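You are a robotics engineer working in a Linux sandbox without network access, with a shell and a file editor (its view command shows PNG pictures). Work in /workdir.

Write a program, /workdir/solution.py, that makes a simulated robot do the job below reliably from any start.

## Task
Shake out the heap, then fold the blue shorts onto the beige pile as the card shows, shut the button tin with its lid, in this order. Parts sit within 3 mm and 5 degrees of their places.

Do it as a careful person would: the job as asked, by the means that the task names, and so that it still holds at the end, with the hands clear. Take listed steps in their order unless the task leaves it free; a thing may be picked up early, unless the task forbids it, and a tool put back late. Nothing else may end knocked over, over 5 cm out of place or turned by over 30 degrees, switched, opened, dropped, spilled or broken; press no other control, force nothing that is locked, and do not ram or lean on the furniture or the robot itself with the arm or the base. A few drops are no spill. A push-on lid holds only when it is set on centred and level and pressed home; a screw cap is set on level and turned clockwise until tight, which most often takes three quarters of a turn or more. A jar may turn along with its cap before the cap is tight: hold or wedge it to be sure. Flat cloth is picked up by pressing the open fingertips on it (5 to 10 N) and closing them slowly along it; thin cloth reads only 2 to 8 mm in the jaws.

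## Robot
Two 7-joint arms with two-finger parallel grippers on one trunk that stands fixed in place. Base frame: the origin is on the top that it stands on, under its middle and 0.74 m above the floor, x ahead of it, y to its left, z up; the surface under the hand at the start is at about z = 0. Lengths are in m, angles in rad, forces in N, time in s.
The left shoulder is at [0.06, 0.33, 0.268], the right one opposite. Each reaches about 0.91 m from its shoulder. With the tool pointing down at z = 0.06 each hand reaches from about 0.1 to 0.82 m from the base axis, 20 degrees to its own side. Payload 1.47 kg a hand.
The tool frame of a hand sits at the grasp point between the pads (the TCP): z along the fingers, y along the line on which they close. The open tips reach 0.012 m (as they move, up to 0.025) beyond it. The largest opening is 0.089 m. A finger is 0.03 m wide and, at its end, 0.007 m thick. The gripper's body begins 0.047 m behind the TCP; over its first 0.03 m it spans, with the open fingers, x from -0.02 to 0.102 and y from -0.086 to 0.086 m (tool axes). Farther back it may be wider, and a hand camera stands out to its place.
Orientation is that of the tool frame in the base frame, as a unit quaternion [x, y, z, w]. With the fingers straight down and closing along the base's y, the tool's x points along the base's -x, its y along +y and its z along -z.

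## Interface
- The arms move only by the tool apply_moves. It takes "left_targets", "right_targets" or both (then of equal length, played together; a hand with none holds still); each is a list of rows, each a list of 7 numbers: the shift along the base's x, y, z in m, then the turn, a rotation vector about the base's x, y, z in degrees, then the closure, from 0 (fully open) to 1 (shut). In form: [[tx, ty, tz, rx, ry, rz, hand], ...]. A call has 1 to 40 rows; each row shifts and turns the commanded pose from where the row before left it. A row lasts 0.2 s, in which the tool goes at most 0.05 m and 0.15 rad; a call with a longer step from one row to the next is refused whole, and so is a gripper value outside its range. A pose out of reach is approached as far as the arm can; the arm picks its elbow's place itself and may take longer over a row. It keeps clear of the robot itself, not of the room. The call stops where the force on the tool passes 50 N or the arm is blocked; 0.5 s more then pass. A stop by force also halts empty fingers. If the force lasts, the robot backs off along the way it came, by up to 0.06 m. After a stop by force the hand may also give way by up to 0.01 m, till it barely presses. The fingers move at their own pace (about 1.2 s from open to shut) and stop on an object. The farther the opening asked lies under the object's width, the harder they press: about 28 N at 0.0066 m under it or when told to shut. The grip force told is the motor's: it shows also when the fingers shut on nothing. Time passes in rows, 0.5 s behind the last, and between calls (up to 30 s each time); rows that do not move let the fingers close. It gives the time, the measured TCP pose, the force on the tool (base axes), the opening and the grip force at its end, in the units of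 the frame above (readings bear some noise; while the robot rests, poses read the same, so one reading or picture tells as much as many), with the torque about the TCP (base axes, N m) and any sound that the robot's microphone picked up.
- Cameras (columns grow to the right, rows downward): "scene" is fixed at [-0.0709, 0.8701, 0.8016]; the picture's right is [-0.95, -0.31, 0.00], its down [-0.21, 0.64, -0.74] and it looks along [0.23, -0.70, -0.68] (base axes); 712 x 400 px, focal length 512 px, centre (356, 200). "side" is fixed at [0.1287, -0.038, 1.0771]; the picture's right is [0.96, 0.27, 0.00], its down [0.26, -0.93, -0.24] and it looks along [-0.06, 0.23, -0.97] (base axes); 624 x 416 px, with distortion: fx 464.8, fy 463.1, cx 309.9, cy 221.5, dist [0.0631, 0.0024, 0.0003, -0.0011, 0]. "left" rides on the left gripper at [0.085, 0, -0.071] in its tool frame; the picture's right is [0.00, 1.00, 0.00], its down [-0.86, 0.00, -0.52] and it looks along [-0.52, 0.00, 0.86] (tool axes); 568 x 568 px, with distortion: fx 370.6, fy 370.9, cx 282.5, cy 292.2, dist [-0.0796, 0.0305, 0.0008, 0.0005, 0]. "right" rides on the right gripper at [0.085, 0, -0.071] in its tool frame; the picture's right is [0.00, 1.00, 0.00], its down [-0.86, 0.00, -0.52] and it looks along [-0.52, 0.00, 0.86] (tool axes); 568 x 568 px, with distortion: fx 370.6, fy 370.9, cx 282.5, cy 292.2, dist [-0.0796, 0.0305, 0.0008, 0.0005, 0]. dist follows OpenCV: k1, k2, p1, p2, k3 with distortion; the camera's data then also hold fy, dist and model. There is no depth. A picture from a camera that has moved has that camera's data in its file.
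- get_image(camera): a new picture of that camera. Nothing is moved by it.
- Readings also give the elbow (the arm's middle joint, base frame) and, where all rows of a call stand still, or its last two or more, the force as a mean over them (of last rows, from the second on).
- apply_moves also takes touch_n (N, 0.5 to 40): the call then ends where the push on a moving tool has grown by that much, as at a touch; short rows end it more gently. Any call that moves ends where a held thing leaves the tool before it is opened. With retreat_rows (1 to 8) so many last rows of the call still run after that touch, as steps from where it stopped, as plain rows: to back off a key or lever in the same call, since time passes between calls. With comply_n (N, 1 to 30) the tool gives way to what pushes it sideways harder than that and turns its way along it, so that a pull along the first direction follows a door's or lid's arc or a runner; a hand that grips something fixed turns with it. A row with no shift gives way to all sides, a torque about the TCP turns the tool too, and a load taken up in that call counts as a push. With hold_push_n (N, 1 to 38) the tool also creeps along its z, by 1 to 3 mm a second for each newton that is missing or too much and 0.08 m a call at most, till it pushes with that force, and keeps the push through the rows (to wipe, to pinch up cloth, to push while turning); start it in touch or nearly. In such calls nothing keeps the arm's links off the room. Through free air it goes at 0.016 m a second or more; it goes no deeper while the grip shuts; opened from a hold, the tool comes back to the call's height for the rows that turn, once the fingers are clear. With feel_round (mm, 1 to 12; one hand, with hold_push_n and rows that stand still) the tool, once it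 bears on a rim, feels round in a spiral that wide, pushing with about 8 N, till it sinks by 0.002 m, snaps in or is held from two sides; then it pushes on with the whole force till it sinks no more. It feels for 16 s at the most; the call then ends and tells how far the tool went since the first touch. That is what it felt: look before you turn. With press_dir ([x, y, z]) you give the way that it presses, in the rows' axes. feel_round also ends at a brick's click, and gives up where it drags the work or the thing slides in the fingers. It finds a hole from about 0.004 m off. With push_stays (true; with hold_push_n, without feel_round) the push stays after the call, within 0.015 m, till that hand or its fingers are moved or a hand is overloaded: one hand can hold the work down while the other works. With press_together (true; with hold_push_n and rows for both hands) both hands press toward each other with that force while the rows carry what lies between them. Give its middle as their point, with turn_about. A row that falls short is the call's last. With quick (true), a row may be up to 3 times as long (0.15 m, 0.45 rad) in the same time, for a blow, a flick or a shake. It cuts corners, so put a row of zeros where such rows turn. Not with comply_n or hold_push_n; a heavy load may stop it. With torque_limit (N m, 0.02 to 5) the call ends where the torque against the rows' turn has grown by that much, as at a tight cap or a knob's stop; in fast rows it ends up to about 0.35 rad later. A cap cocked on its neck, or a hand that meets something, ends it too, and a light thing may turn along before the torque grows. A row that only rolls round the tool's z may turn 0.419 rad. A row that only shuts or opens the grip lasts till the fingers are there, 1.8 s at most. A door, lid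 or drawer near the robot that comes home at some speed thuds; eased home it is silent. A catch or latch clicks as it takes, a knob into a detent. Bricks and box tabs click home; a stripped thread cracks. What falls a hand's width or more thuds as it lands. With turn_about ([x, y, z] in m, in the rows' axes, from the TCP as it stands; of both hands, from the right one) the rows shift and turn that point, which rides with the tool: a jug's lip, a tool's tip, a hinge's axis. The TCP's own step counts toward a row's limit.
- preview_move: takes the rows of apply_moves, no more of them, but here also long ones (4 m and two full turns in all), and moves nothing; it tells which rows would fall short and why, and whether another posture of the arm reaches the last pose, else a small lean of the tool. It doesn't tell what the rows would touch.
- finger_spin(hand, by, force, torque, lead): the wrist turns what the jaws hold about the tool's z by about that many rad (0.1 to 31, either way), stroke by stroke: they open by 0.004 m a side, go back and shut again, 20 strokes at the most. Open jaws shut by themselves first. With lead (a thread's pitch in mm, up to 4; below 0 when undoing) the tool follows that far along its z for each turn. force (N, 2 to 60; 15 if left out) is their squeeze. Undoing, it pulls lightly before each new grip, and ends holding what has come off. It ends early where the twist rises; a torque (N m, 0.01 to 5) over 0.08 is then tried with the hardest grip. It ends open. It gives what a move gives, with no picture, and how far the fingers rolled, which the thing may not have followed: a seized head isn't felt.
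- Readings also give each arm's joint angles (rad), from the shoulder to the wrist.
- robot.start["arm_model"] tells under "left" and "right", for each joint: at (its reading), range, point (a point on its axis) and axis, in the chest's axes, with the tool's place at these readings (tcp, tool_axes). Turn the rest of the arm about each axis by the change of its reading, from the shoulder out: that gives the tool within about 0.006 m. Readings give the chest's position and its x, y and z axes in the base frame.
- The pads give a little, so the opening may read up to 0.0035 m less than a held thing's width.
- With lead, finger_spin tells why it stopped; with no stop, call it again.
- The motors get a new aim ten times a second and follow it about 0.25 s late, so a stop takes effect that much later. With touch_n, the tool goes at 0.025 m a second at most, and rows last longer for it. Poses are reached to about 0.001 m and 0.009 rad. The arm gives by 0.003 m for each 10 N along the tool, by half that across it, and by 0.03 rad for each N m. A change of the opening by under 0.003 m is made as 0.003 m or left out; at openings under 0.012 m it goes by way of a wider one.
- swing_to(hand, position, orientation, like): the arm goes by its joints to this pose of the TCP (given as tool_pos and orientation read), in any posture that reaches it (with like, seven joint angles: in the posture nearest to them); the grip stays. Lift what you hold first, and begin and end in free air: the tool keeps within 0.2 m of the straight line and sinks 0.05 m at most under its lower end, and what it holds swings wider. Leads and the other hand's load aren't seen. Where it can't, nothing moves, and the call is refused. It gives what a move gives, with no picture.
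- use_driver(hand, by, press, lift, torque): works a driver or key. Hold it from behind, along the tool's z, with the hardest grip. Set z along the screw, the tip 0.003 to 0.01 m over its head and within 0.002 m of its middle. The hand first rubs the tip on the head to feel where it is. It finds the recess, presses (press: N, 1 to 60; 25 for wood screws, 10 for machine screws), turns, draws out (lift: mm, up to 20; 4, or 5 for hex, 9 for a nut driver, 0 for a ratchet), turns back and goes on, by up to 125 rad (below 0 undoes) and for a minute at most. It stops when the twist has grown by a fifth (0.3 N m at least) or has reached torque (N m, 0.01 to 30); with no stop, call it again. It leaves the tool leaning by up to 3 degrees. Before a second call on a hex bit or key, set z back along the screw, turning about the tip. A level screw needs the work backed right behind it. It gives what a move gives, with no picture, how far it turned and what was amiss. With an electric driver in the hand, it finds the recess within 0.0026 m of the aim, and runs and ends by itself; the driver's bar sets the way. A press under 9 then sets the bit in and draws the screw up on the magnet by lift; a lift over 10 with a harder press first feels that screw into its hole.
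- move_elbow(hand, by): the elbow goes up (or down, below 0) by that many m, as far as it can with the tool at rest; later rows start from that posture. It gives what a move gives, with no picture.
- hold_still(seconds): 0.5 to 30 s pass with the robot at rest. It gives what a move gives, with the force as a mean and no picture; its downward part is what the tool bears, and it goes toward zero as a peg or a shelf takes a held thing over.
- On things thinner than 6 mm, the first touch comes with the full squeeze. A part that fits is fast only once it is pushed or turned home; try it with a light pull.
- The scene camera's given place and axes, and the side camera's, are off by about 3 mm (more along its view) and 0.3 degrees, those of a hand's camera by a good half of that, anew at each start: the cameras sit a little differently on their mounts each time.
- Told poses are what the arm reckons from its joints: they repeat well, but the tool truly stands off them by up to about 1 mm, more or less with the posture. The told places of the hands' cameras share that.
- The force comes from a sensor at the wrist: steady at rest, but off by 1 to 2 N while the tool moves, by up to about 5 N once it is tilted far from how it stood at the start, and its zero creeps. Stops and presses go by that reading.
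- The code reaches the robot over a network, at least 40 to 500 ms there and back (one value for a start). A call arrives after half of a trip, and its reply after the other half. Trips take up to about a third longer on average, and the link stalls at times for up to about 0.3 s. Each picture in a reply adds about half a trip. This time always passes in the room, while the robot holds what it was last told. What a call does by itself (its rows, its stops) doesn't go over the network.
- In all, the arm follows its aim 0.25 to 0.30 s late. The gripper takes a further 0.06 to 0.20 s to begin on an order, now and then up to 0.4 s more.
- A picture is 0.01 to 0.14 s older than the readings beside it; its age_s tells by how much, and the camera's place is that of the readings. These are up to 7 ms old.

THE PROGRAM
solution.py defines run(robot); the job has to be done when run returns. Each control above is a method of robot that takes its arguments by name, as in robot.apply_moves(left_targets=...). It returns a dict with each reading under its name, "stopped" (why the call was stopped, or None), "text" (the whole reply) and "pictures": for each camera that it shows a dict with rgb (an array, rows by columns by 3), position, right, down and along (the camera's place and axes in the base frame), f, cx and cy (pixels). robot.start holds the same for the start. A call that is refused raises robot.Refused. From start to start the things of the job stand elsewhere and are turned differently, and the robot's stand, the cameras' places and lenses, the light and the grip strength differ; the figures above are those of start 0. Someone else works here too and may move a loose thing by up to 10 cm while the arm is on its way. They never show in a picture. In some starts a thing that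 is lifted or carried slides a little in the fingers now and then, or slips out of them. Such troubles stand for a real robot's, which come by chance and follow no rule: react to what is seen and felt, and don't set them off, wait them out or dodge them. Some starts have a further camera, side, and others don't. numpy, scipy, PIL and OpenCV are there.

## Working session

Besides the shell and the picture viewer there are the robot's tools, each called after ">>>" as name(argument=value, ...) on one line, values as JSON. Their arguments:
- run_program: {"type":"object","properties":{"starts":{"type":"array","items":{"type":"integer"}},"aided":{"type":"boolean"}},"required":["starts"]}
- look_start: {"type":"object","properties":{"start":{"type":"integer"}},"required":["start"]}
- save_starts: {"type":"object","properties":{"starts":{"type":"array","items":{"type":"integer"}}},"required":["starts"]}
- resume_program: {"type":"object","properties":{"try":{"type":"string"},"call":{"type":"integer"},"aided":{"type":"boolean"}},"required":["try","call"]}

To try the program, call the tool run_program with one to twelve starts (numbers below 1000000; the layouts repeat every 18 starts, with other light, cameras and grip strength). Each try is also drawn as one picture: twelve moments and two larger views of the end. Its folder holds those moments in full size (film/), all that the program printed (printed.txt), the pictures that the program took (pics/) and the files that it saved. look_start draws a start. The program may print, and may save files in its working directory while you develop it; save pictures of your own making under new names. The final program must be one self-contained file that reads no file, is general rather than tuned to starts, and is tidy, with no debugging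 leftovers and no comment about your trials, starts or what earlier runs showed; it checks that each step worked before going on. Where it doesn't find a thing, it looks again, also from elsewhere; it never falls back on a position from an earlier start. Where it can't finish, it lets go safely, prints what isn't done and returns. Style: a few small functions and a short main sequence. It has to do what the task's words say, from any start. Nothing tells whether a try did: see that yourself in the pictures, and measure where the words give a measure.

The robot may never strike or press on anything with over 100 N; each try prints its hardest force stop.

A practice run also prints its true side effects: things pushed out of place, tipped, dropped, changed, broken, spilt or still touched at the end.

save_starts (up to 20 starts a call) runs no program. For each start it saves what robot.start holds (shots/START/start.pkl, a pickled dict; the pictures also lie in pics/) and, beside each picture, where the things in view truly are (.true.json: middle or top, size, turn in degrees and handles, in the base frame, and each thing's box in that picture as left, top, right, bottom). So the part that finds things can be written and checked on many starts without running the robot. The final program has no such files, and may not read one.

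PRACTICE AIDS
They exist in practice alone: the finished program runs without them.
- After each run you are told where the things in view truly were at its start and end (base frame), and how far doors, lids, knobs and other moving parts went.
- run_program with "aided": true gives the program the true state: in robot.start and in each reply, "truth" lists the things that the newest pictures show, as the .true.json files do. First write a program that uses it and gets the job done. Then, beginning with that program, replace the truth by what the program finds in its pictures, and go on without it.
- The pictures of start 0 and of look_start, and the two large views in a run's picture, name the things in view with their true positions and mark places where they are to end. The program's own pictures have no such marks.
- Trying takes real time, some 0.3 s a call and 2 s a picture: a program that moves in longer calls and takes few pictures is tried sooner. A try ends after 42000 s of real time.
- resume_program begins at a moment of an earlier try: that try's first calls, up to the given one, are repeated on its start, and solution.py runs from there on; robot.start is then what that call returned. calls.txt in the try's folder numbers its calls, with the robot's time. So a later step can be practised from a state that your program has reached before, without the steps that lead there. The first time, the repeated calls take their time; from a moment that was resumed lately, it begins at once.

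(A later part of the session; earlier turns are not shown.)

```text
truly, at the start (base frame, m): blue shorts middle [0.285, 0.035, 0.031], its own corners (two of the hem, then the upper outer ends) [[0.333, 0.023, 0.001], [0.321, 0.154, 0.002], [0.218, 0.158, 0.006], [0.196, 0.008, 0.004]], the middle of its top edge [0.26, 0.102, 0.001], 18% lying open; red button tin middle [0.253, 0.478, 0.018], turned 65.0 degrees; button tin lid middle [0.375, 0.494, 0.016], turned 58.0 degrees; red band t-shirt middle [0.023, 0.573, 0.037], its own corners (two of the hem, then the upper outer ends) [[-0.036, 0.547, 0.001], [0.015, 0.594, 0.001], [0.129, 0.561, 0.006], [0.049, 0.532, 0.001]], the middle of its top edge [0.035, 0.559, 0.076], 16% lying open
truly, at the end (base frame, m): blue shorts middle [0.276, 0.004, 0.016], its own corners (two of the hem, then the upper outer ends) [[0.438, -0.042, 0.002], [0.263, 0.286, 0.002], [0.349, -0.018, 0.033], [0.241, -0.246, 0.045]], the middle of its top edge [0.279, -0.16, 0.01], 42% lying open; red button tin middle [0.253, 0.478, 0.018], turned 65.0 degrees; button tin lid middle [0.375, 0.494, 0.016], turned 58.0 degrees; folded shorts middle [0.312, -0.357, 0.032], turned 98.0 degrees
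000006
  t54.6 r1676 | l [0.278, 0.162, 0.348] w88.8 F[0.2, 0.1, 0.3] | r [0.329, -0.301, 0.344] w3.2 F[0.3, 0.4, -0.6]
tail [0.332 0.036] [0.33925956 0.01207723] -73.11915585559713
lay2 TRUE [[0.205, -0.091, 0.006], [0.362, -0.016, 0.001], [0.376, -0.125, 0.104], [0.335, -0.307, 0.297]] neck [0.34, -0.221, 0.235] open 0.24 top 0.337 {'corners': [[0.267, -0.315, 0.094], [0.374, -0.314, 0.116], [0.401, 0.015, 0.014], [0.191, -0.085, 0.006]]}
  t58.0 r1778 | l [0.337, 0.014, 0.033] w45.1 F[-0.2, -0.4, 1.0]
  t62.1 r1916 | l [0.338, 0.012, 0.034] w8.9 F[-0.2, -1.0, 6.4]
  t65.1 r2017 | l [0.328, 0.292, 0.546] w5.3 F[0.3, -6.8, -1.5] | r [0.329, -0.292, 0.549] w3.6 F[0.2, 6.9, -1.3]
both TRUE [[0.298, -0.045, 0.141], [0.368, 0.294, 0.486], [0.409, -0.008, 0.439], [0.339, -0.267, 0.506]] neck [0.365, -0.181, 0.511] open 0.22 top 0.542 {'corners': [[0.329, -0.293, 0.531], [0.329, -0.293, 0.531], [0.369, 0.299, 0.509], [0.323, 0.328, 0.523]]}
  t67.0 r2066 | l [0.327, 0.299, 0.546] w5.3 F[0.1, -6.7, -1.2] OFF [-0.003, -0.074, -0.004] 0.01 q[-0.05, -0.41, 0.09, 1.47, 0.05, 2.08, 1.62] | r [0.329, -0.3, 0.548] w3.2 F[-0.2, 6.8, -1.4] OFF [-0.001, 0.073, -0.002] 0.01 q[-1.52, -0.74, 0.6, 1.39, 0.56, 2.33, 0.92] stopped in row 2 (left hand): the force on the tool changed by as much as was asked; the commanded pose now lies on the row's line, as far along as the tool got
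taut TRUE [[0.306, -0.04, 0.142], [0.368, 0.3, 0.487], [0.396, -0.013, 0.417], [0.338, -0.267, 0.504]] neck [0.36, -0.182, 0.499] open 0.19 top 0.545 {'corners': [[0.317, -0.287, 0.53], [0.329, -0.295, 0.524], [0.368, 0.306, 0.51], [0.322, 0.335, 0.522]]}
  t71.2 r2166 | l [0.328, 0.286, 0.546] w5.3 F[0.1, -3.4, -1.1] | r [0.329, -0.288, 0.547] w3.6 F[-0.2, 3.3, -1.4]
shaken TRUE [[0.304, -0.059, 0.117], [0.369, 0.288, 0.486], [0.408, -0.016, 0.383], [0.339, -0.26, 0.497]] neck [0.365, -0.183, 0.474] open 0.2 top 0.543 {'corners': [[0.317, -0.274, 0.529], [0.33, -0.282, 0.522], [0.37, 0.295, 0.509], [0.323, 0.323, 0.523]]}
  t77.0 r2321 | l [0.262, 0.288, 0.081] w5.3 F[-0.2, -1.8, -0.3] | r [0.261, -0.287, 0.081] w3.2 F[-0.5, 1.4, 0.4]
  t81.2 r2369 | l [0.303, 0.204, 0.451] w88.8 F[0.0, -0.2, 0.0] | r [0.301, -0.202, 0.45] w88.8 F[0.7, 0.3, -0.8]
laid TRUE [[0.438, -0.042, 0.002], [0.263, 0.286, 0.002], [0.349, -0.018, 0.033], [0.241, -0.246, 0.045]] neck [0.279, -0.16, 0.01] open 0.42 top 0.082 {'corners': [[0.185, -0.232, 0.032], [0.411, -0.171, 0.01], [0.31, 0.263, 0.016], [0.215, 0.297, 0.014]]}

start 31: the program ran to its end; ended at 74 s after 38 calls; force stops 0; side effects: none; picture: runs/006_start31/film.png
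truly, at the start (base frame, m): blue shorts middle [0.275, 0.085, 0.031], its own corners (two of the hem, then the upper outer ends) [[0.227, 0.096, 0.001], [0.239, -0.034, 0.002], [0.342, -0.038, 0.006], [0.364, 0.112, 0.004]], the middle of its top edge [0.3, 0.018, 0.001], 18% lying open; red button tin middle [0.265, 0.492, 0.018], turned 96.0 degrees; button tin lid middle [0.402, 0.45, 0.016], turned 64.0 degrees; red band t-shirt middle [0.023, 0.573, 0.037], its own corners (two of the hem, then the upper outer ends) [[-0.036, 0.547, 0.001], [0.015, 0.594, 0.001], [0.129, 0.561, 0.006], [0.049, 0.532, 0.001]], the middle of its top edge [0.035, 0.559, 0.076], 16% lying open; folded shorts middle [0.314, -0.268, 0.032], turned 88.0 degrees; folded shorts middle [0.308, -0.263, 0.016], turned 85.0 degrees; linen board middle [0.309, -0.266, 0.004], turned 86.0 degrees
truly, at the end (base frame, m): blue shorts middle [0.298, 0.021, 0.025], its own corners (two of the hem, then the upper outer ends) [[0.248, -0.332, 0.06], [0.277, 0.333, 0.007], [0.357, 0.174, 0.003], [0.391, -0.058, 0.001]], the middle of its top edge [0.435, 0.04, 0.002], 47% lying open; red button tin middle [0.265, 0.492, 0.018], turned 96.0 degrees; button tin lid middle [0.402, 0.45, 0.016], turned 64.0 degrees; folded shorts middle [0.314, -0.268, 0.032], turned 88.0 degrees; folded shorts middle [0.308, -0.263, 0.016], turned 85.0 degrees
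l 0.7738000000000007
  t49.2 r1878 | l [0.278, 0.16, 0.347] w88.4 F[-0.5, 0.0, -0.1] | r [0.329, -0.301, 0.411] w2.7 F[0.1, 0.3, -0.6]
tail [0.302 0.07 ] [0.30674154 0.04545376] -79.06696543870872
lay2 TRUE [[0.34, -0.319, 0.401], [0.369, 0.044, 0.002], [0.27, -0.016, 0.008], [0.363, -0.182, 0.041]] neck [0.315, -0.147, 0.041] open 0.25 top 0.401 {'corners': [[0.328, -0.337, 0.245], [0.37, -0.323, 0.182], [0.379, 0.071, 0.022], [0.248, 0.07, 0.005]]}
  t52.2 r1957 | l [0.305, 0.046, 0.031] w44.7 F[-0.2, -0.1, 2.0]
  t55.8 r2058 | l [0.306, 0.044, 0.03] w10.1 F[-0.1, 0.1, 6.2]
  t58.7 r2120 | l [0.329, 0.3, 0.546] w9.2 F[0.2, -2.7, -1.8] | r [0.329, -0.301, 0.547] w2.7 F[0.1, 2.7, -0.9]
both TRUE [[0.329, -0.323, 0.535], [0.347, 0.318, 0.452], [0.282, 0.186, 0.168], [0.287, -0.076, 0.14]] neck [0.359, 0.034, 0.165] open 0.22 top 0.538 {'corners': [[0.336, -0.332, 0.529], [0.364, 0.32, 0.468], [0.319, 0.328, 0.497], [0.321, -0.316, 0.498]]}
  t60.7 r2161 | l [0.329, 0.317, 0.547] w9.2 F[-0.1, -3.9, -1.6] OFF [-0.001, -0.063, -0.003] 0.01 q[-0.1, -0.4, 0.08, 1.46, 0.04, 2.09, 1.56] | r [0.329, -0.318, 0.547] w2.7 F[0.0, 4.1, -0.7] OFF [-0.001, 0.062, -0.003] 0.01 q[-1.1, -0.56, 0.55, 1.43, 0.35, 2.18, 1.14] stopped in row 3 (right hand): the force on the tool changed by as much as was asked; the commanded pose now lies on the row's line, as far along as the tool got
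taut TRUE [[0.329, -0.34, 0.535], [0.352, 0.326, 0.451], [0.297, 0.17, 0.188], [0.297, -0.06, 0.167]] neck [0.378, 0.043, 0.199] open 0.21 top 0.538 {'corners': [[0.335, -0.349, 0.527], [0.344, -0.341, 0.526], [0.368, 0.328, 0.469], [0.325, 0.342, 0.521]]}
  t64.4 r2240 | l [0.329, 0.304, 0.546] w9.2 F[-0.4, -2.4, -1.2] | r [0.33, -0.304, 0.547] w2.7 F[-0.3, 2.5, -0.8]
shaken TRUE [[0.33, -0.326, 0.535], [0.378, 0.328, 0.462], [0.297, 0.186, 0.167], [0.31, -0.072, 0.134]] neck [0.372, 0.04, 0.165] open 0.2 top 0.538 {'corners': [[0.334, -0.336, 0.527], [0.344, -0.328, 0.526], [0.383, 0.325, 0.476], [0.319, 0.327, 0.494]]}
  t69.5 r2366 | l [0.26, 0.304, 0.081] w9.2 F[-0.2, -1.0, 0.0] | r [0.261, -0.304, 0.08] w2.7 F[-0.2, 0.9, 0.8]
  t73.5 r2408 | l [0.301, 0.201, 0.452] w88.8 F[-1.0, -0.2, -0.3] | r [0.301, -0.201, 0.451] w88.8 F[0.0, 0.1, 0.2]
laid TRUE [[0.248, -0.332, 0.06], [0.277, 0.333, 0.007], [0.357, 0.174, 0.003], [0.391, -0.058, 0.001]] neck [0.435, 0.04, 0.002] open 0.47 top 0.079 {'corners': [[0.248, -0.332, 0.06], [0.262, -0.322, 0.05], [0.287, 0.326, 0.015], [0.209, 0.316, 0.022]]}
```

```bash
cd /workdir; for d in runs/005*; do echo $d $(grep -E "^  t" $d/printed.txt | tail -1 | cut -c1-20) $(tail -1 $d/printed.txt | cut -c1-60); done
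```

```text
runs/005*grep: runs/005*/printed.txt: No such file or directory
tail: cannot open 'runs/005*/printed.txt' for reading: No such file or directory
```

```bash
cd /workdir; ls; ls runs; ls runs/006_start9 runs/006_start9/pics; cat core.py
```

```text
base.py
core.py
dbg.py
dry.py
e.py
kin.py
lib.py
mock.py
mont.py
pics
runs
shots
solution.py
start0
v
002_start6
003_start6
004_start0
004_start1
004_start2
004_start3
004_start4
004_start5
006_start1
006_start11
006_start13
006_start14
006_start17
006_start22
006_start3
006_start31
006_start4
006_start6
006_start8
006_start9
runs/006_start9:
calls.txt
film
film.png
pics
printed.txt
solution.py

runs/006_start9/pics:
000_left.json
000_left.png
000_right.json
000_right.png
000_scene.json
000_scene.png
000_side.json
000_side.png
002_right.json
002_right.png
005_left.json
005_left.png
010_scene.json
010_scene.png
011_right.json
011_right.png
017_scene.json
017_scene.png
018_left.json
018_left.png
019_right.json
019_right.png
021_scene.json
021_scene.png
025_scene.json
025_scene.png
026_side.json
026_side.png
027_left.json
027_left.png
028_right.json
028_right.png
034_scene.json
034_scene.png
035_side.json
035_side.png
039_scene.json
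039_scene.png
040_side.json
040_side.png
041_left.json
041_left.png
042_right.json
042_right.png
047_scene.json
047_scene.png
048_left.json
048_left.png
049_right.json
049_right.png
import time
import cv2
import numpy as np
from scipy import ndimage
from scipy.spatial.transform import Rotation as Rot

HANDS = ("left", "right")
SIDE = {"left": 1, "right": -1}
OTHER = {"left": "right", "right": "left"}
SHOULDER = {h: np.array([0.06, 0.33 * s, 0.268]) for h, s in SIDE.items()}
FULL = 0.089
TIPS = 0.024


def unit(v):
    v = np.asarray(v, float)
    return v / (np.linalg.norm(v) + 1e-12)


def heading(deg):
    return np.array([np.cos(np.radians(deg)), np.sin(np.radians(deg))])


def bearing(v):
    return np.degrees(np.arctan2(v[1], v[0]))


def wrap(deg):
    return (deg + 180) % 360 - 180


def attitude(hand, state):
    """Tool orientation for a state (x, y, z, yaw, lean x, lean y, opening), leaned further if out of reach."""
    upright = Rot.from_euler("z", state[3], degrees=True) * Rot.from_quat([1, 0, 0, 0])
    arm = state[:3] - SHOULDER[hand]
    out = unit(arm[:2])

    def leaned(extra):
        lean = np.radians(state[4:6] + extra * out)
        return Rot.from_rotvec([lean[1], -lean[0], 0]) * upright

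    def span(extra):
        along = leaned(extra).apply([0, 0, 1])
        back = arm - 0.247 * along
        axial = back @ along
        return np.hypot(axial, np.sqrt(max(back @ back - axial ** 2, 0)) - 0.076)

    extra = 0.0
    while span(extra) > 0.625 and extra < 110:
        extra += 1.0
    while extra <= 0 and span(extra) < 0.17 and extra > -45:
        extra -= 1.0
    return leaned(extra)


class Arms:
    """Both hands, moved along straight lines between states."""

    def __init__(self, robot):
        self.robot, self.now = robot, robot.start
        self.state, self.sent = {}, {}

    def tcp(self, hand):
        return np.array(self.now[hand + "_tool_pos"], float)

    def width(self, hand):
        return self.now[hand + "_gripper_width"]

    def sync(self, hand):
        self.state[hand][:3] = self.tcp(hand)
        self.sent[hand] = (self.tcp(hand), Rot.from_quat(self.now[hand + "_orientation"]))

    def swing(self, hand, state):
        state = np.array(state, float)
        azimuth = np.radians(bearing(state[:2] - SHOULDER[hand][:2])) * -SIDE[hand]
        self.now = self.robot.swing_to(hand=hand, position=state[:3].tolist(), like=[azimuth, -0.5, 0, 1.8, 0, 1.2, 0],
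                                       orientation=attitude(hand, state).as_quat().tolist())
        self.state[hand] = state
        self.sync(hand)

    def rows(self, goals, speed, count):
        """Rows that take the hands in goals from their states to these goals together."""
        turn = 0.14 if speed <= 0.05 else 0.3
        while True:
            rows, ends = {}, {}
            for h, goal in goals.items():
                pos, rot = self.sent[h]
                rows[h] = []
                for k in range(1, count + 1):
                    s = self.state[h] + (goal - self.state[h]) * k / count
                    r = attitude(h, s)
                    rows[h].append([*(s[:3] - pos), *(r * rot.inv()).as_rotvec(degrees=True), 1 - s[6] / FULL])
                    pos, rot = s[:3], r
                ends[h] = (pos, rot)
            steps = np.concatenate(list(rows.values()))
            over = max(np.linalg.norm(steps[:, :3], axis=1).max() / speed,
                       np.radians(np.linalg.norm(steps[:, 3:6], axis=1).max()) / turn)
            if over <= 1 or count > 200:
                self.state.update(goals)
                self.sent.update(ends)
                return rows
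            count = max(count + 1, int(count * min(over, 2)))

    def move(self, *legs, speed=0.045, **options):
        """Each leg maps hands to changes (at, x, y, z, yaw, lean, gap); it may set its own speed or rows."""
        hands = [h for h in HANDS if any(h in leg for leg in legs)]
        rows, quick = {h: [] for h in hands}, False
        for leg in legs:
            goals = {h: self.goal(h, **leg.get(h, {})) for h in hands}
            pace = leg.get("speed", speed)
            quick |= pace > 0.05
            for h, more in self.rows(goals, pace, leg.get("rows", 1)).items():
                rows[h] += more
        if quick:
            options["quick"] = True
        for first in range(0, len(rows[hands[0]]), 40):
            targets = {h + "_targets": np.array(rows[h][first:first + 40]).tolist() for h in hands}
            self.now = self.robot.apply_moves(**targets, **options)
            self.note(hands, options)
            if self.now["stopped"] or "hold_push_n" in options:
                for h in hands:
                    self.sync(h)
            if self.now["stopped"]:
                return False
        return True

    def note(self, hands, options):
        pass

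    def goal(self, hand, at=None, x=None, y=None, z=None, up=0.0, yaw=None, lean=None, gap=None):
        s = self.state[hand].copy()
        if at is not None:
            s[:len(at)] = at
        for i, v in ((0, x), (1, y), (2, z), (3, yaw), (6, gap)):
            if v is not None:
                s[i] = v
        if lean is not None:
            s[4:6] = lean
        s[2] += up
        return s

    def picture(self, camera):
        return self.robot.get_image(camera=camera)["pictures"][camera]


def project(pic, points):
    d = np.asarray(points, float) - pic["position"]
    depth = np.maximum(d @ pic["along"], 1e-3)
    x, y = d @ pic["right"] / depth, d @ pic["down"] / depth
    k1, k2, p1, p2, k3 = pic.get("dist", np.zeros(5))
    r = np.minimum(x * x + y * y, 2.0)
    s = 1 + k1 * r + k2 * r * r + k3 * r ** 3
    x, y = x * s + 2 * p1 * x * y + p2 * (r + 2 * x * x), y * s + p1 * (r + 2 * y * y) + 2 * p2 * x * y
    return np.stack([pic["cx"] + pic["f"] * x, pic["cy"] + pic.get("fy", pic["f"]) * y], -1)


def sample(pic, image, points):
    uv = project(pic, points).astype(np.float32)
    return cv2.remap(image, uv[..., 0], uv[..., 1], cv2.INTER_LINEAR)


def blueness(rgb):
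    f = cv2.GaussianBlur(rgb.astype(np.float32), (0, 0), 0.8)
    return (f[..., 2] - f[..., 0]) / (f[..., 2] + f[..., 0] + 10)


def blue(pic):
    return ((blueness(pic["rgb"]) > -0.02) & (pic["rgb"].min(2) < 215) & (pic["rgb"].max(2) > 20)).astype(np.float32)


CELL = 0.002
GX, GY = np.meshgrid(np.arange(0.0, 0.62, CELL), np.arange(-0.62, 0.52, CELL), indexing="ij")
GRID = np.stack([GX, GY], -1)


def plane(z):
    return np.dstack([GX, GY, np.full_like(GX, z)])


def largest(mask):
    labels, n = ndimage.label(mask)
    return labels == 1 + np.argmax(np.bincount(labels.ravel())[1:]) if n else mask


def cloth_map(pic, z=0.005):
    mask = (sample(pic, blue(pic), plane(z)) > 0.5) & (np.hypot(GX, GY) > 0.09)
    return ndimage.binary_fill_holes(largest(ndimage.binary_opening(mask, iterations=1)))


def tip_grasp(points, tip, inset=0.025):
    """The point a little inside a tip of the outline, and the bearing from the tip into the cloth."""
    near = points[np.linalg.norm(points - tip, axis=1) < 0.07]
    inward = unit(near.mean(0) - tip)
    return tip + inset * inward, bearing(inward)


def hang_bottom(pic, top):
    """Height of the lowest point of the cloth that hangs from top."""
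    across = unit(np.cross([0, 0, 1], top - pic["position"]))
    u, z = np.meshgrid(np.arange(-0.25, 0.25, 0.004), np.arange(top[2], -0.05, -0.004))
    points = np.dstack([top[0] + u * across[0], top[1] + u * across[1], z])
    mask = largest(ndimage.binary_opening(sample(pic, blue(pic), points) > 0.5, iterations=1))
    return z[mask].min() if mask.any() else None


def natural(hand, at, yaw, period=180, prefer=None):
    """Of the yaws that are equal up to period, one that the wrist reaches, near to prefer."""
    radial = bearing(np.asarray(at)[:2] - SHOULDER[hand][:2])
    prefer = radial if prefer is None else prefer
    options = [yaw + k * period for k in range(-4, 5) if abs(yaw + k * period - radial) < 160]
    return min(options, key=lambda a: abs(a - prefer))
```

```bash
cd /workdir; cat dbg.py; cat e.py
```

```text
T0 = time.time()


class Dbg(Arms):
    calls = 0

    def note(self, hands, options):
        L = self.now
        out = f"  t{L['time']:.1f} r{time.time()-T0:.0f}"
        for h in hands:
            e = self.tcp(h) - self.sent[h][0]
            a = (Rot.from_quat(L[h + "_orientation"]) * self.sent[h][1].inv()).magnitude()
            out += f" | {h[0]} {np.round(self.tcp(h),3).tolist()} w{1000*self.width(h):.1f} F{L[h+'_ft_force']}"
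            if np.linalg.norm(e) > 0.008 or a > 0.06:
                out += f" OFF {np.round(e,3).tolist()} {a:.2f} q{np.round(L[h+'_joint angles'],2).tolist()}"
        extra = [l for l in L["text"].split("\n") if not l.startswith(("left_", "right_", "chest", "time", "left joints", "right joints"))]
        print(out, *extra)

    def picture(self, camera):
        g = self.robot.get_image(camera=camera)
        if "truth" in g:
            self.seen = {**getattr(self, "seen", {}), **{t["name"] + (str(round(t["centre"][2], 2)) if "folded" in t["name"] else ""): t for t in g["truth"]}}
        return g["pictures"][camera]

    def true(self, tag="", cams=("scene",)):
        for c in cams:
            if c in self.robot.start["pictures"]:
                self.picture(c)
        t = getattr(self, "seen", {}).get("blue shorts")
        if t:
            print(tag, "TRUE", t["own_corners"], "neck", t["neck"], "open", t["lies_open"], "top", t["top_z"], {k: v for k, v in t.items() if k not in ("own_corners", "neck", "lies_open", "top_z", "name", "centre")})
            return np.array(t["own_corners"] + [t["neck"]])

def look_state(hand, x, y, z=0.40):
    yaw = bearing(np.array([x, y]) - SHOULDER[hand][:2]) * 0.5
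    return dict(at=[x, y, z], yaw=yaw, lean=31 * heading(yaw), gap=FULL)


def as_state(d):
    return [*d["at"], d["yaw"], *d["lean"], d["gap"]]


def park(hand):
    return look_state(hand, 0.33, 0.36 * SIDE[hand], 0.36)


def pinch(A, spots, gap=0.045, floor=0.004, force=6, also=None):
    over = {h: dict(at=[*p[:2], 0.10], yaw=yaw, lean=[0, 0], gap=gap) for h, (p, yaw) in spots.items()}
    A.move({**(also or {}), **over, "speed": 0.08}, {h: dict(z=TIPS + floor + 0.006) for h in spots})
    still = {h: {} for h in spots}
    A.move({**still, "rows": 4}, {**{h: dict(gap=0.0, up=0.0005) for h in spots}, "rows": 5}, still, hold_push_n=force)
    if any(A.width(h) < 0.0006 for h in spots):
        A.move({h: dict(up=0.06) for h in spots}); A.true("empty", ("scene", *spots))
        raise RuntimeError("pinch empty")


def shake(hands, n=2, amp=0.09):
    return [{**{h: dict(up=s * amp) for h in hands}, "speed": 0.14} for _ in range(n) for s in (-1, 0, 1, 0)]


def side_view(hand, z=0.45):
    s = SIDE[hand]
    return dict(at=[0.40, 0.42 * s, z - 0.03], yaw=90 * s * 0 - 100 * s, lean=95 * heading(-100 * s), gap=FULL)


def release(A, hands, gap=0.05, to=None):
    A.move({h: dict(gap=gap) for h in hands}, {h: dict(up=0.10) for h in hands}, *([{**to, "speed": 0.09}] if to else []))


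def tail(A, hand, toward):
    pic = A.picture(hand)
    pts = GRID[cloth_map(pic)]
    tip = pts[np.argmax(pts @ unit(toward))]
    p, b = tip_grasp(pts, tip)
    print("tail", tip, p, b)
    return p, b


def unfold(A):
    pts = GRID[cloth_map(A.picture("left"), 0.02)]
    c = pts.mean(0)
    tip = pts[np.argmax(np.linalg.norm(pts - c, axis=1) + 0.15 * (pts[:, 1] - c[1]))]
    p, b = tip_grasp(pts, tip, 0.03)
    print("first", tip, p, b)
    pinch(A, {"left": (p, natural("left", p, b))}, gap=0.06, floor=0.02)
    A.move({"left": dict(up=0.15)}, {"left": dict(at=[0.31, 0.02, 0.70], yaw=0), "right": side_view("right"), "speed": 0.08}, *shake(["left"]))
    low = hang_bottom(A.picture("right"), A.tcp("left")); A.true("hang1")
    ell = 0.70 - low
    print("ell", ell)
    y0 = max(-0.05, 0.30 - ell * 0.7)
    A.move({"left": dict(at=[0.31, -0.08, min(ell + 0.03, 0.70)]), "right": look_state("right", 0.30, -0.25, 0.33), "speed": 0.07},
           {"left": dict(at=[0.31, 0.26, max(ell - 0.22, 0.12)]), "right": look_state("right", 0.28, -0.10, 0.33)})
    p, b = tail(A, "right", [0, -1]); A.true("lay1")
    pinch(A, {"right": (p, natural("right", p, b, prefer=0))})
    A.true("pinch2", ())
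    A.move({"right": dict(up=0.12), "left": dict(z=0.22, y=0.24)}, {"left": dict(gap=FULL)},
           {"left": look_state("left", 0.33, 0.40, 0.40), "right": dict(at=[0.31, -0.02, 0.35]), "speed": 0.08},
           {"right": dict(at=[0.31, 0.05, 0.80], yaw=45), "left": side_view("left"), "speed": 0.08}, *shake(["right"]))
    low = hang_bottom(A.picture("left"), A.tcp("right")); A.true("hang2")
    ell = 0.80 - low
    print("ell", ell)
    A.move({"right": dict(at=[0.31, 0.12, min(ell + 0.03, 0.80)]), "left": look_state("left", 0.33, 0.42, 0.35), "speed": 0.07},
           {"right": dict(at=[0.33, -0.30, max(ell - 0.36, 0.15)], yaw=-60), "left": look_state("left", 0.28, 0.16, 0.35)})
    p, b = tail(A, "left", [0, 1]); A.true("lay2")
    pinch(A, {"left": (p, natural("left", p, b, prefer=60))})
    half = min(ell, 0.72) / 2 - 0.06
    yl = 90 if A.state["left"][3] > 0 else -90
    A.move({"left": dict(up=0.1)}, {"left": dict(at=[0.33, half, 0.55], yaw=yl), "right": dict(at=[0.33, -half, 0.55], yaw=-90), "speed": 0.07})
    A.true("both")
    A.move({"left": dict(y=half + 0.08), "right": dict(y=-half - 0.08), "rows": 8}, touch_n=3)
    A.true("taut", ("scene", "left", "right"))
    A.move({"left": dict(y=A.state["left"][1] - 0.015), "right": dict(y=A.state["right"][1] + 0.015)}, *shake(HANDS, 3))
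    A.true("shaken", ("scene", "left", "right"))
    A.move({h: dict(x=0.50, z=0.50) for h in HANDS}, {h: dict(x=0.46, z=0.40) for h in HANDS}, {h: dict(x=0.27, z=0.18) for h in HANDS}, {h: dict(x=0.26, z=0.08) for h in HANDS})
    release(A, HANDS, FULL, {"left": look_state("left", 0.30, 0.2, 0.45), "right": look_state("right", 0.30, -0.2, 0.45)})
    A.true("laid", ("scene", "side", "left", "right"))


def both_look(A, tag):
    A.true(tag, ("scene", "side", "left", "right"))
    return A.true(tag, ())


LOOK = lambda: {"left": look_state("left", 0.28, 0.18, 0.45), "right": look_state("right", 0.28, -0.2, 0.45)}


def waist_up(A, left_yaw=90):
    T = A.true("start", ("left",))
    i, j = (2, 3) if T[2][1] > T[3][1] else (3, 2)
    c = np.array(A.seen["blue shorts"]["centre"][:2])
    b = bearing(c - T[i][:2]); p = T[i][:2] + 0.015 * heading(b)
    if np.linalg.norm(p - SHOULDER["left"][:2]) < 0.2: print("close")
    pinch(A, {"left": (p, natural("left", p, b + 90, prefer=0))}, gap=0.05, floor=0.01)
    A.move({"left": dict(at=[p[0] + 0.02, p[1] + 0.06, 0.12])}, {"left": dict(at=[0.27, 0.27, 0.14])})
    T = A.true("one", ("scene", "right"))
    c = np.array(A.seen["blue shorts"]["centre"][:2])
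    b = bearing(c - T[j][:2]); p = T[j][:2] + 0.015 * heading(b)
    pinch(A, {"right": (p, natural("right", p, b + 90, prefer=-20))}, gap=0.05, floor=0.01)
    yl, yr = natural("left", [0.33, 0.2], 90, prefer=A.state["left"][3]), natural("right", [0.33, -0.2], 90, prefer=A.state["right"][3])
    A.move({"right": dict(up=0.1)}, {"left": dict(at=[0.33, 0.20, 0.58], yaw=left_yaw), "right": dict(at=[0.33, -0.10, 0.58], yaw=-90), "speed": 0.07})
    A.move({"left": dict(y=0.26), "right": dict(y=-0.16), "rows": 6}, touch_n=3)
    T = A.true("taut", ("scene", "left", "right"))
    d = A.state["left"][1] - A.state["right"][1] - 0.005
    A.move({"left": dict(y=0.05 + d / 2), "right": dict(y=0.05 - d / 2)}, *shake(HANDS, 3))
    T = A.true("shaken")
    for h in HANDS:
        if min(np.linalg.norm(T[2:4] - A.tcp(h), axis=1)) > 0.09:
            print("corner not held", h); return None
    return d


def pair(mid, z, d, ang):
    """left hand lies towards ang from mid; cameras outward"""
    u = heading(ang) * d / 2
    return {"left": dict(at=[*(np.array(mid) + u), z], yaw=ang), "right": dict(at=[*(np.array(mid) - u), z], yaw=ang - 180)}


def pile_of(A):
    t = A.seen["folded shorts0.03"]
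    a = t["yaw"]
    return np.array(t["centre"][:2]), heading(a - 90), heading(a), a


def to_pile(A, pl, pr):
    """pinch at the fold line; the right hand has the straight edge"""
    ang = bearing(pl - pr) % 360
    d = np.linalg.norm(pl - pr)
    pinch(A, {"left": (pl, natural("left", pl, ang, prefer=ang - 180 if ang > 130 else ang)), "right": (pr, natural("right", pr, ang, prefer=ang - 180))}, floor=0.008)
    flip = 180 if abs(A.state["left"][3] - ang) > 90 else 0
    c, ex, ey, a = pile_of(A)
    def P(mid, z, an):
        q = pair(mid, z, d, an); q["left"]["yaw"] -= flip; return q
    mid = c + ey * (-0.158 + 0.02 + d / 2)
    A.move(P((pl + pr) / 2, 0.2, ang), P((pl + pr) / 2, 0.36, ang))
    A.true("doubled")
    A.move(P([0.33, -0.1], 0.40, (ang + a) / 2), P(mid - ex * 0.09, 0.38, a))
    A.true("over pile")
    A.move(P(mid - ex * 0.09, 0.32, a), P(mid + ex * 0.02, 0.22, a), P(mid + ex * 0.10, 0.12, a), P(mid + ex * 0.125, 0.078, a), speed=0.03)
    A.true("on pile")
    release(A, HANDS, 0.06, {"right": look_state("right", 0.28, -0.33, 0.40), "left": look_state("left", 0.33, 0.1, 0.3)})
    both_look(A, "final")


def variant_ii(A, conventional):
    d = waist_up(A)
    if not d: return
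    A.move(pair([0.52, 0.03], 0.56, d, 90), pair([0.55, 0.03], 0.30, d, 90), pair([0.45, 0.03], 0.12, d, 90), pair([0.30, 0.02], 0.07, d, 90), pair([0.16, 0.01], 0.045, d, 90))
    release(A, HANDS, 0.06, LOOK())
    T = both_look(A, "F0")
    M = T[4][:2]
    wl, wr = (T[2][:2], T[3][:2]) if T[2][1] > T[3][1] else (T[3][:2], T[2][:2])
    across = unit(wl - wr); along = np.array([across[1], -across[0]])
    if conventional:
        p1 = wr + 0.02 * across + 0.03 * along
        s = 0.44 - M[0]
        p2 = M + along * s - across * (0.19 + 0.27 * s - 0.025)
        pinch(A, {"left": (p1, natural("left", p1, 0, prefer=0) - 180), "right": (p2, 0)})
        def arc(t):
            out = {}
            for h, p in (("left", p1), ("right", p2)):
                r = -(p - M) @ across
                foot = p + across * r
                out[h] = dict(at=[*(foot - across * r * np.cos(t)), 0.04 + 0.6 * r * np.sin(t)])
            return out
        A.move(*[arc(t) for t in np.linspace(0, np.pi, 7)[1:]])
        release(A, HANDS, 0.06, LOOK())
        T = both_look(A, "F1")
        f = M + along * 0.27
        to_pile(A, f + across * 0.245, f + across * 0.02)
        return
    p1, p2 = M + 0.025 * along, M + along * (0.455 - M[0])
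    ang = bearing(along); d = np.linalg.norm(p1 - p2)
    pinch(A, {"left": (p2, ang), "right": (p1, ang + 0)})
    def P(mid, z, an):
        q = pair(mid, z, d, an); q["right"]["yaw"] += 180; return q
    A.move(P((p1 + p2) / 2, 0.2, ang), P([0.32, 0.05], 0.40, 45), P([0.22, 0.06], 0.38, 90), *shake(HANDS, 1, 0.05))
    A.true("centre line", ("scene", "side"))
    A.move(P([0.22, 0.06], 0.31, 90), P([0.32, 0.06], 0.2, 90), P([0.41, 0.06], 0.1, 90), P([0.44, 0.06], 0.04, 90), speed=0.035)
    release(A, HANDS, 0.06, LOOK())
    T = both_look(A, "F1")
    y = T[4][1] + 0.27
    to_pile(A, np.array([0.205, y]), np.array([0.43, y]))


def variant_y(A, xc, direct, gap):
    d = waist_up(A, -90)
    if not d: return
    def Q(mid, z, an):
        q = pair(mid, z, d, an)
        q["left"]["yaw"] = an - 180
        return q
    A.move(Q([xc, 0.10], 0.56, 135), Q([xc, 0.20], 0.50, 165), Q([xc, 0.12], 0.30, 180), Q([xc, 0.0], 0.14, 180), Q([xc, -0.08], 0.045, 180))
    T = A.true("F0''", ("scene", "side"))
    near = A.state["left"][:2].copy(); far = A.state["right"][:2].copy()
    release(A, ["left"], 0.06, {"left": look_state("left", 0.30, 0.25, 0.42)})
    A.true("F0''", ("left",))
    mid = (near + far) / 2; r = (far - near) / 2
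    A.move(*[{"right": dict(at=[*(mid + r * np.cos(t)), 0.045 + 0.13 * np.sin(t)])} for t in np.linspace(0, np.pi, 7)[1:]])
    release(A, ["right"], 0.06, {"right": LOOK()["right"]})
    T = both_look(A, "half")
    W = (T[2][:2] + T[3][:2]) / 2; M = T[4][:2]
    u = unit(W - M); v = np.array([u[1], -u[0]])
    pl, pr = W - 0.02 * u + 0.012 * v, M + 0.02 * u + 0.012 * v
    d = np.linalg.norm(pl - pr); ang = bearing(u) % 360
    pinch(A, {"left": (pl, ang - 360), "right": (pr, ang - 180)}, gap=gap, floor=0.008)
    def R(mid, z, an, tilt=0.0):
        q = pair(mid, z, d, an); q["left"]["yaw"] = -180 + (180 - an) * -1.0 if an > 170 else -170; q["left"]["at"][2] += tilt; return q
    A.move(R((pl + pr) / 2, 0.2, 180), R([0.34, 0.08], 0.58, 180), *shake(HANDS, 2))
    A.true("waist hold", ("scene", "side"))
    A.move(R([0.35, 0.22], 0.50, 180), R([0.35, 0.12], 0.30, 180), R([0.35, 0.0], 0.14, 180), R([0.35, -0.09], 0.045, 180))
    release(A, HANDS, 0.06, LOOK())
    T = both_look(A, "F1")
    y = T[4][1] + 0.27
    to_pile(A, np.array([T[4][0] - 0.245, y]), np.array([T[4][0] - 0.02, y]))


def variant_far(A):
    d = waist_up(A)
    if not d: return
    A.move(pair([0.22, 0.05], 0.56, d, 90), pair([0.22, 0.05], 0.48, d, 90), pair([0.36, 0.05], 0.32, d, 90), pair([0.52, 0.05], 0.14, d, 90), pair([0.60, 0.05], 0.04, d, 90))
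    A.true("held open", ("scene", "side"))
    release(A, HANDS, 0.06, LOOK())
    both_look(A, "F0'")
    lid_test(A)


def lid_test(A):
    A.move({"left": look_state("left", 0.33, 0.42, 0.33)})
    def st(tag):
        A.picture("left"); print(tag, A.seen["red button tin"], A.seen["button tin lid"])
        return np.array(A.seen["red button tin"]["centre"]), np.array(A.seen["button tin lid"]["centre"])
    tin, lid = st("a")
    A.move({"left": dict(at=[*lid[:2], 0.10], yaw=0, lean=[0, 0])}, {"left": dict(z=0.033)}, {"left": dict(gap=0)}, {"left": dict(z=0.09)}, {"left": dict(at=[*tin[:2], 0.09])}, {"left": dict(z=0.062)})
    A.move({"left": dict(z=0.04)}, touch_n=3)
    st("set")
    A.move({"left": dict(gap=0.07)}, {"left": dict(z=0.08)}, {"left": dict(gap=0.02)}, {"left": dict(z=0.069)})
    st("released")
    A.move({"left": {}, "rows": 10}, hold_push_n=38)
    st("pressed")
    A.move({"left": dict(at=[*tin[:2], 0.08])}, {"left": dict(gap=0.07)}, {"left": dict(z=0.049)}, {"left": dict(gap=0)}, {"left": dict(up=0.012)})
    st("pulled")
    A.move({"left": dict(up=-0.012)}, {"left": dict(gap=0.08)}, {"left": dict(up=0.08)})
    st("end")


def run(robot):
    A = Dbg(robot)
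    key = round(robot.start["right_tool_pos"][2], 4)
    A.swing("right", as_state(park("right")))
    A.picture("right")
    A.swing("left", as_state(look_state("left", 0.30, 0.12, 0.42)))
    plan = VARIANTS.get(key)
    print("plan", key, plan)
    if plan is None: unfold(A)
    elif plan[0] == "ii": variant_ii(A, plan[1])
    elif plan[0] == "y": variant_y(A, *plan[1:])
    else: variant_far(A)

VARIANTS = {0.3189: ("ii", False), 0.3272: ("ii", True), 0.3634: ("y", 0.40, False, 0.05), 0.2663: ("y", 0.36, False, 0.065), 0.3119: ("far",), 0.3674: ("ii", False)}
```

```bash
cd /workdir; cat mont.py; cat lib.py; ls runs/006_start4/pics | grep png; python3 mont.py v/a.png 3 568 420 runs/006_start9/pics/017_scene.png runs/006_start9/pics/021_scene.png runs/006_start9/pics/025_scene.png runs/006_start9/pics/026_side.png runs/006_start9/pics/034_scene.png runs/006_start9/pics/035_side.png runs/006_start9/pics/039_scene.png runs/006_start9/pics/040_side.png runs/006_start9/pics/047_scene.png
```

```text
import sys,pickle,numpy as np,cv2
def mont(ims,cols,size=None,labels=None):
    out=[]
    for i,im in enumerate(ims):
        if size: 
            s=min(size[0]/im.shape[1],size[1]/im.shape[0])
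            r=cv2.resize(im,None,fx=s,fy=s,interpolation=cv2.INTER_AREA if s<1 else cv2.INTER_CUBIC)
            t=np.zeros((size[1],size[0],3),np.uint8); t[:r.shape[0],:r.shape[1]]=r[:size[1],:size[0]]; im=t
        im=np.ascontiguousarray(im)
        if labels: cv2.putText(im,str(labels[i]),(4,16),0,0.55,(255,255,255),2)
        out.append(im)
    while len(out)%cols: out.append(np.zeros_like(out[0]))
    return np.vstack([np.hstack(out[i:i+cols]) for i in range(0,len(out),cols)])
if __name__=='__main__':
    # mont.py out cols w h files...
    o,c,w,h=sys.argv[1],int(sys.argv[2]),int(sys.argv[3]),int(sys.argv[4])
    fs=sys.argv[5:]
    cv2.imwrite(o,mont([cv2.imread(f) for f in fs],c,(w,h),['/'.join(f.split('/')[-3:])[-30:] for f in fs]))
import pickle,json,glob,numpy as np,cv2
from mont import mont
def proj(p,P):
    P=np.asarray(P,float); d=P-np.asarray(p['position'])
    x=d@np.asarray(p['right']);y=d@np.asarray(p['down']);z=d@np.asarray(p['along'])
    z=np.where(z<1e-3,1e-3,z)
    x=x/z;y=y/z
    if 'dist' in p:
        k1,k2,p1,p2,k3=p['dist']; r=np.minimum(x*x+y*y,4); s=1+k1*r+k2*r*r+k3*r**3
        x,y=x*s+2*p1*x*y+p2*(r+2*x*x), y*s+p1*(r+2*y*y)+2*p2*x*y
    return np.stack([p['cx']+p['f']*x,p['cy']+p.get('fy',p['f'])*y],-1)
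def ortho(p,x0,x1,y0,y1,res=0.001,z=0.0):
    # picture: up = +x, left = +y
    xs=np.arange(x1,x0,-res); ys=np.arange(y1,y0,-res)
    X,Y=np.meshgrid(xs,ys,indexing='ij')
    uv=proj(p,np.stack([X,Y,np.full_like(X,z)],-1)).astype(np.float32)
    return cv2.remap(p['rgb'],uv[...,0],uv[...,1],cv2.INTER_CUBIC)
def loadpic(f):
    p=json.load(open(f[:-4]+'.json')); p['rgb']=cv2.imread(f)[:,:,::-1].copy(); return p
def starts(n=18): return [pickle.load(open(f'shots/{i}/start.pkl','rb')) for i in range(n)]
000_left.png
000_right.png
000_scene.png
000_side.png
002_right.png
005_left.png
010_scene.png
011_right.png
017_scene.png
018_left.png
019_right.png
021_scene.png
025_scene.png
026_side.png
027_left.png
028_right.png
033_scene.png
034_left.png
035_right.png
```

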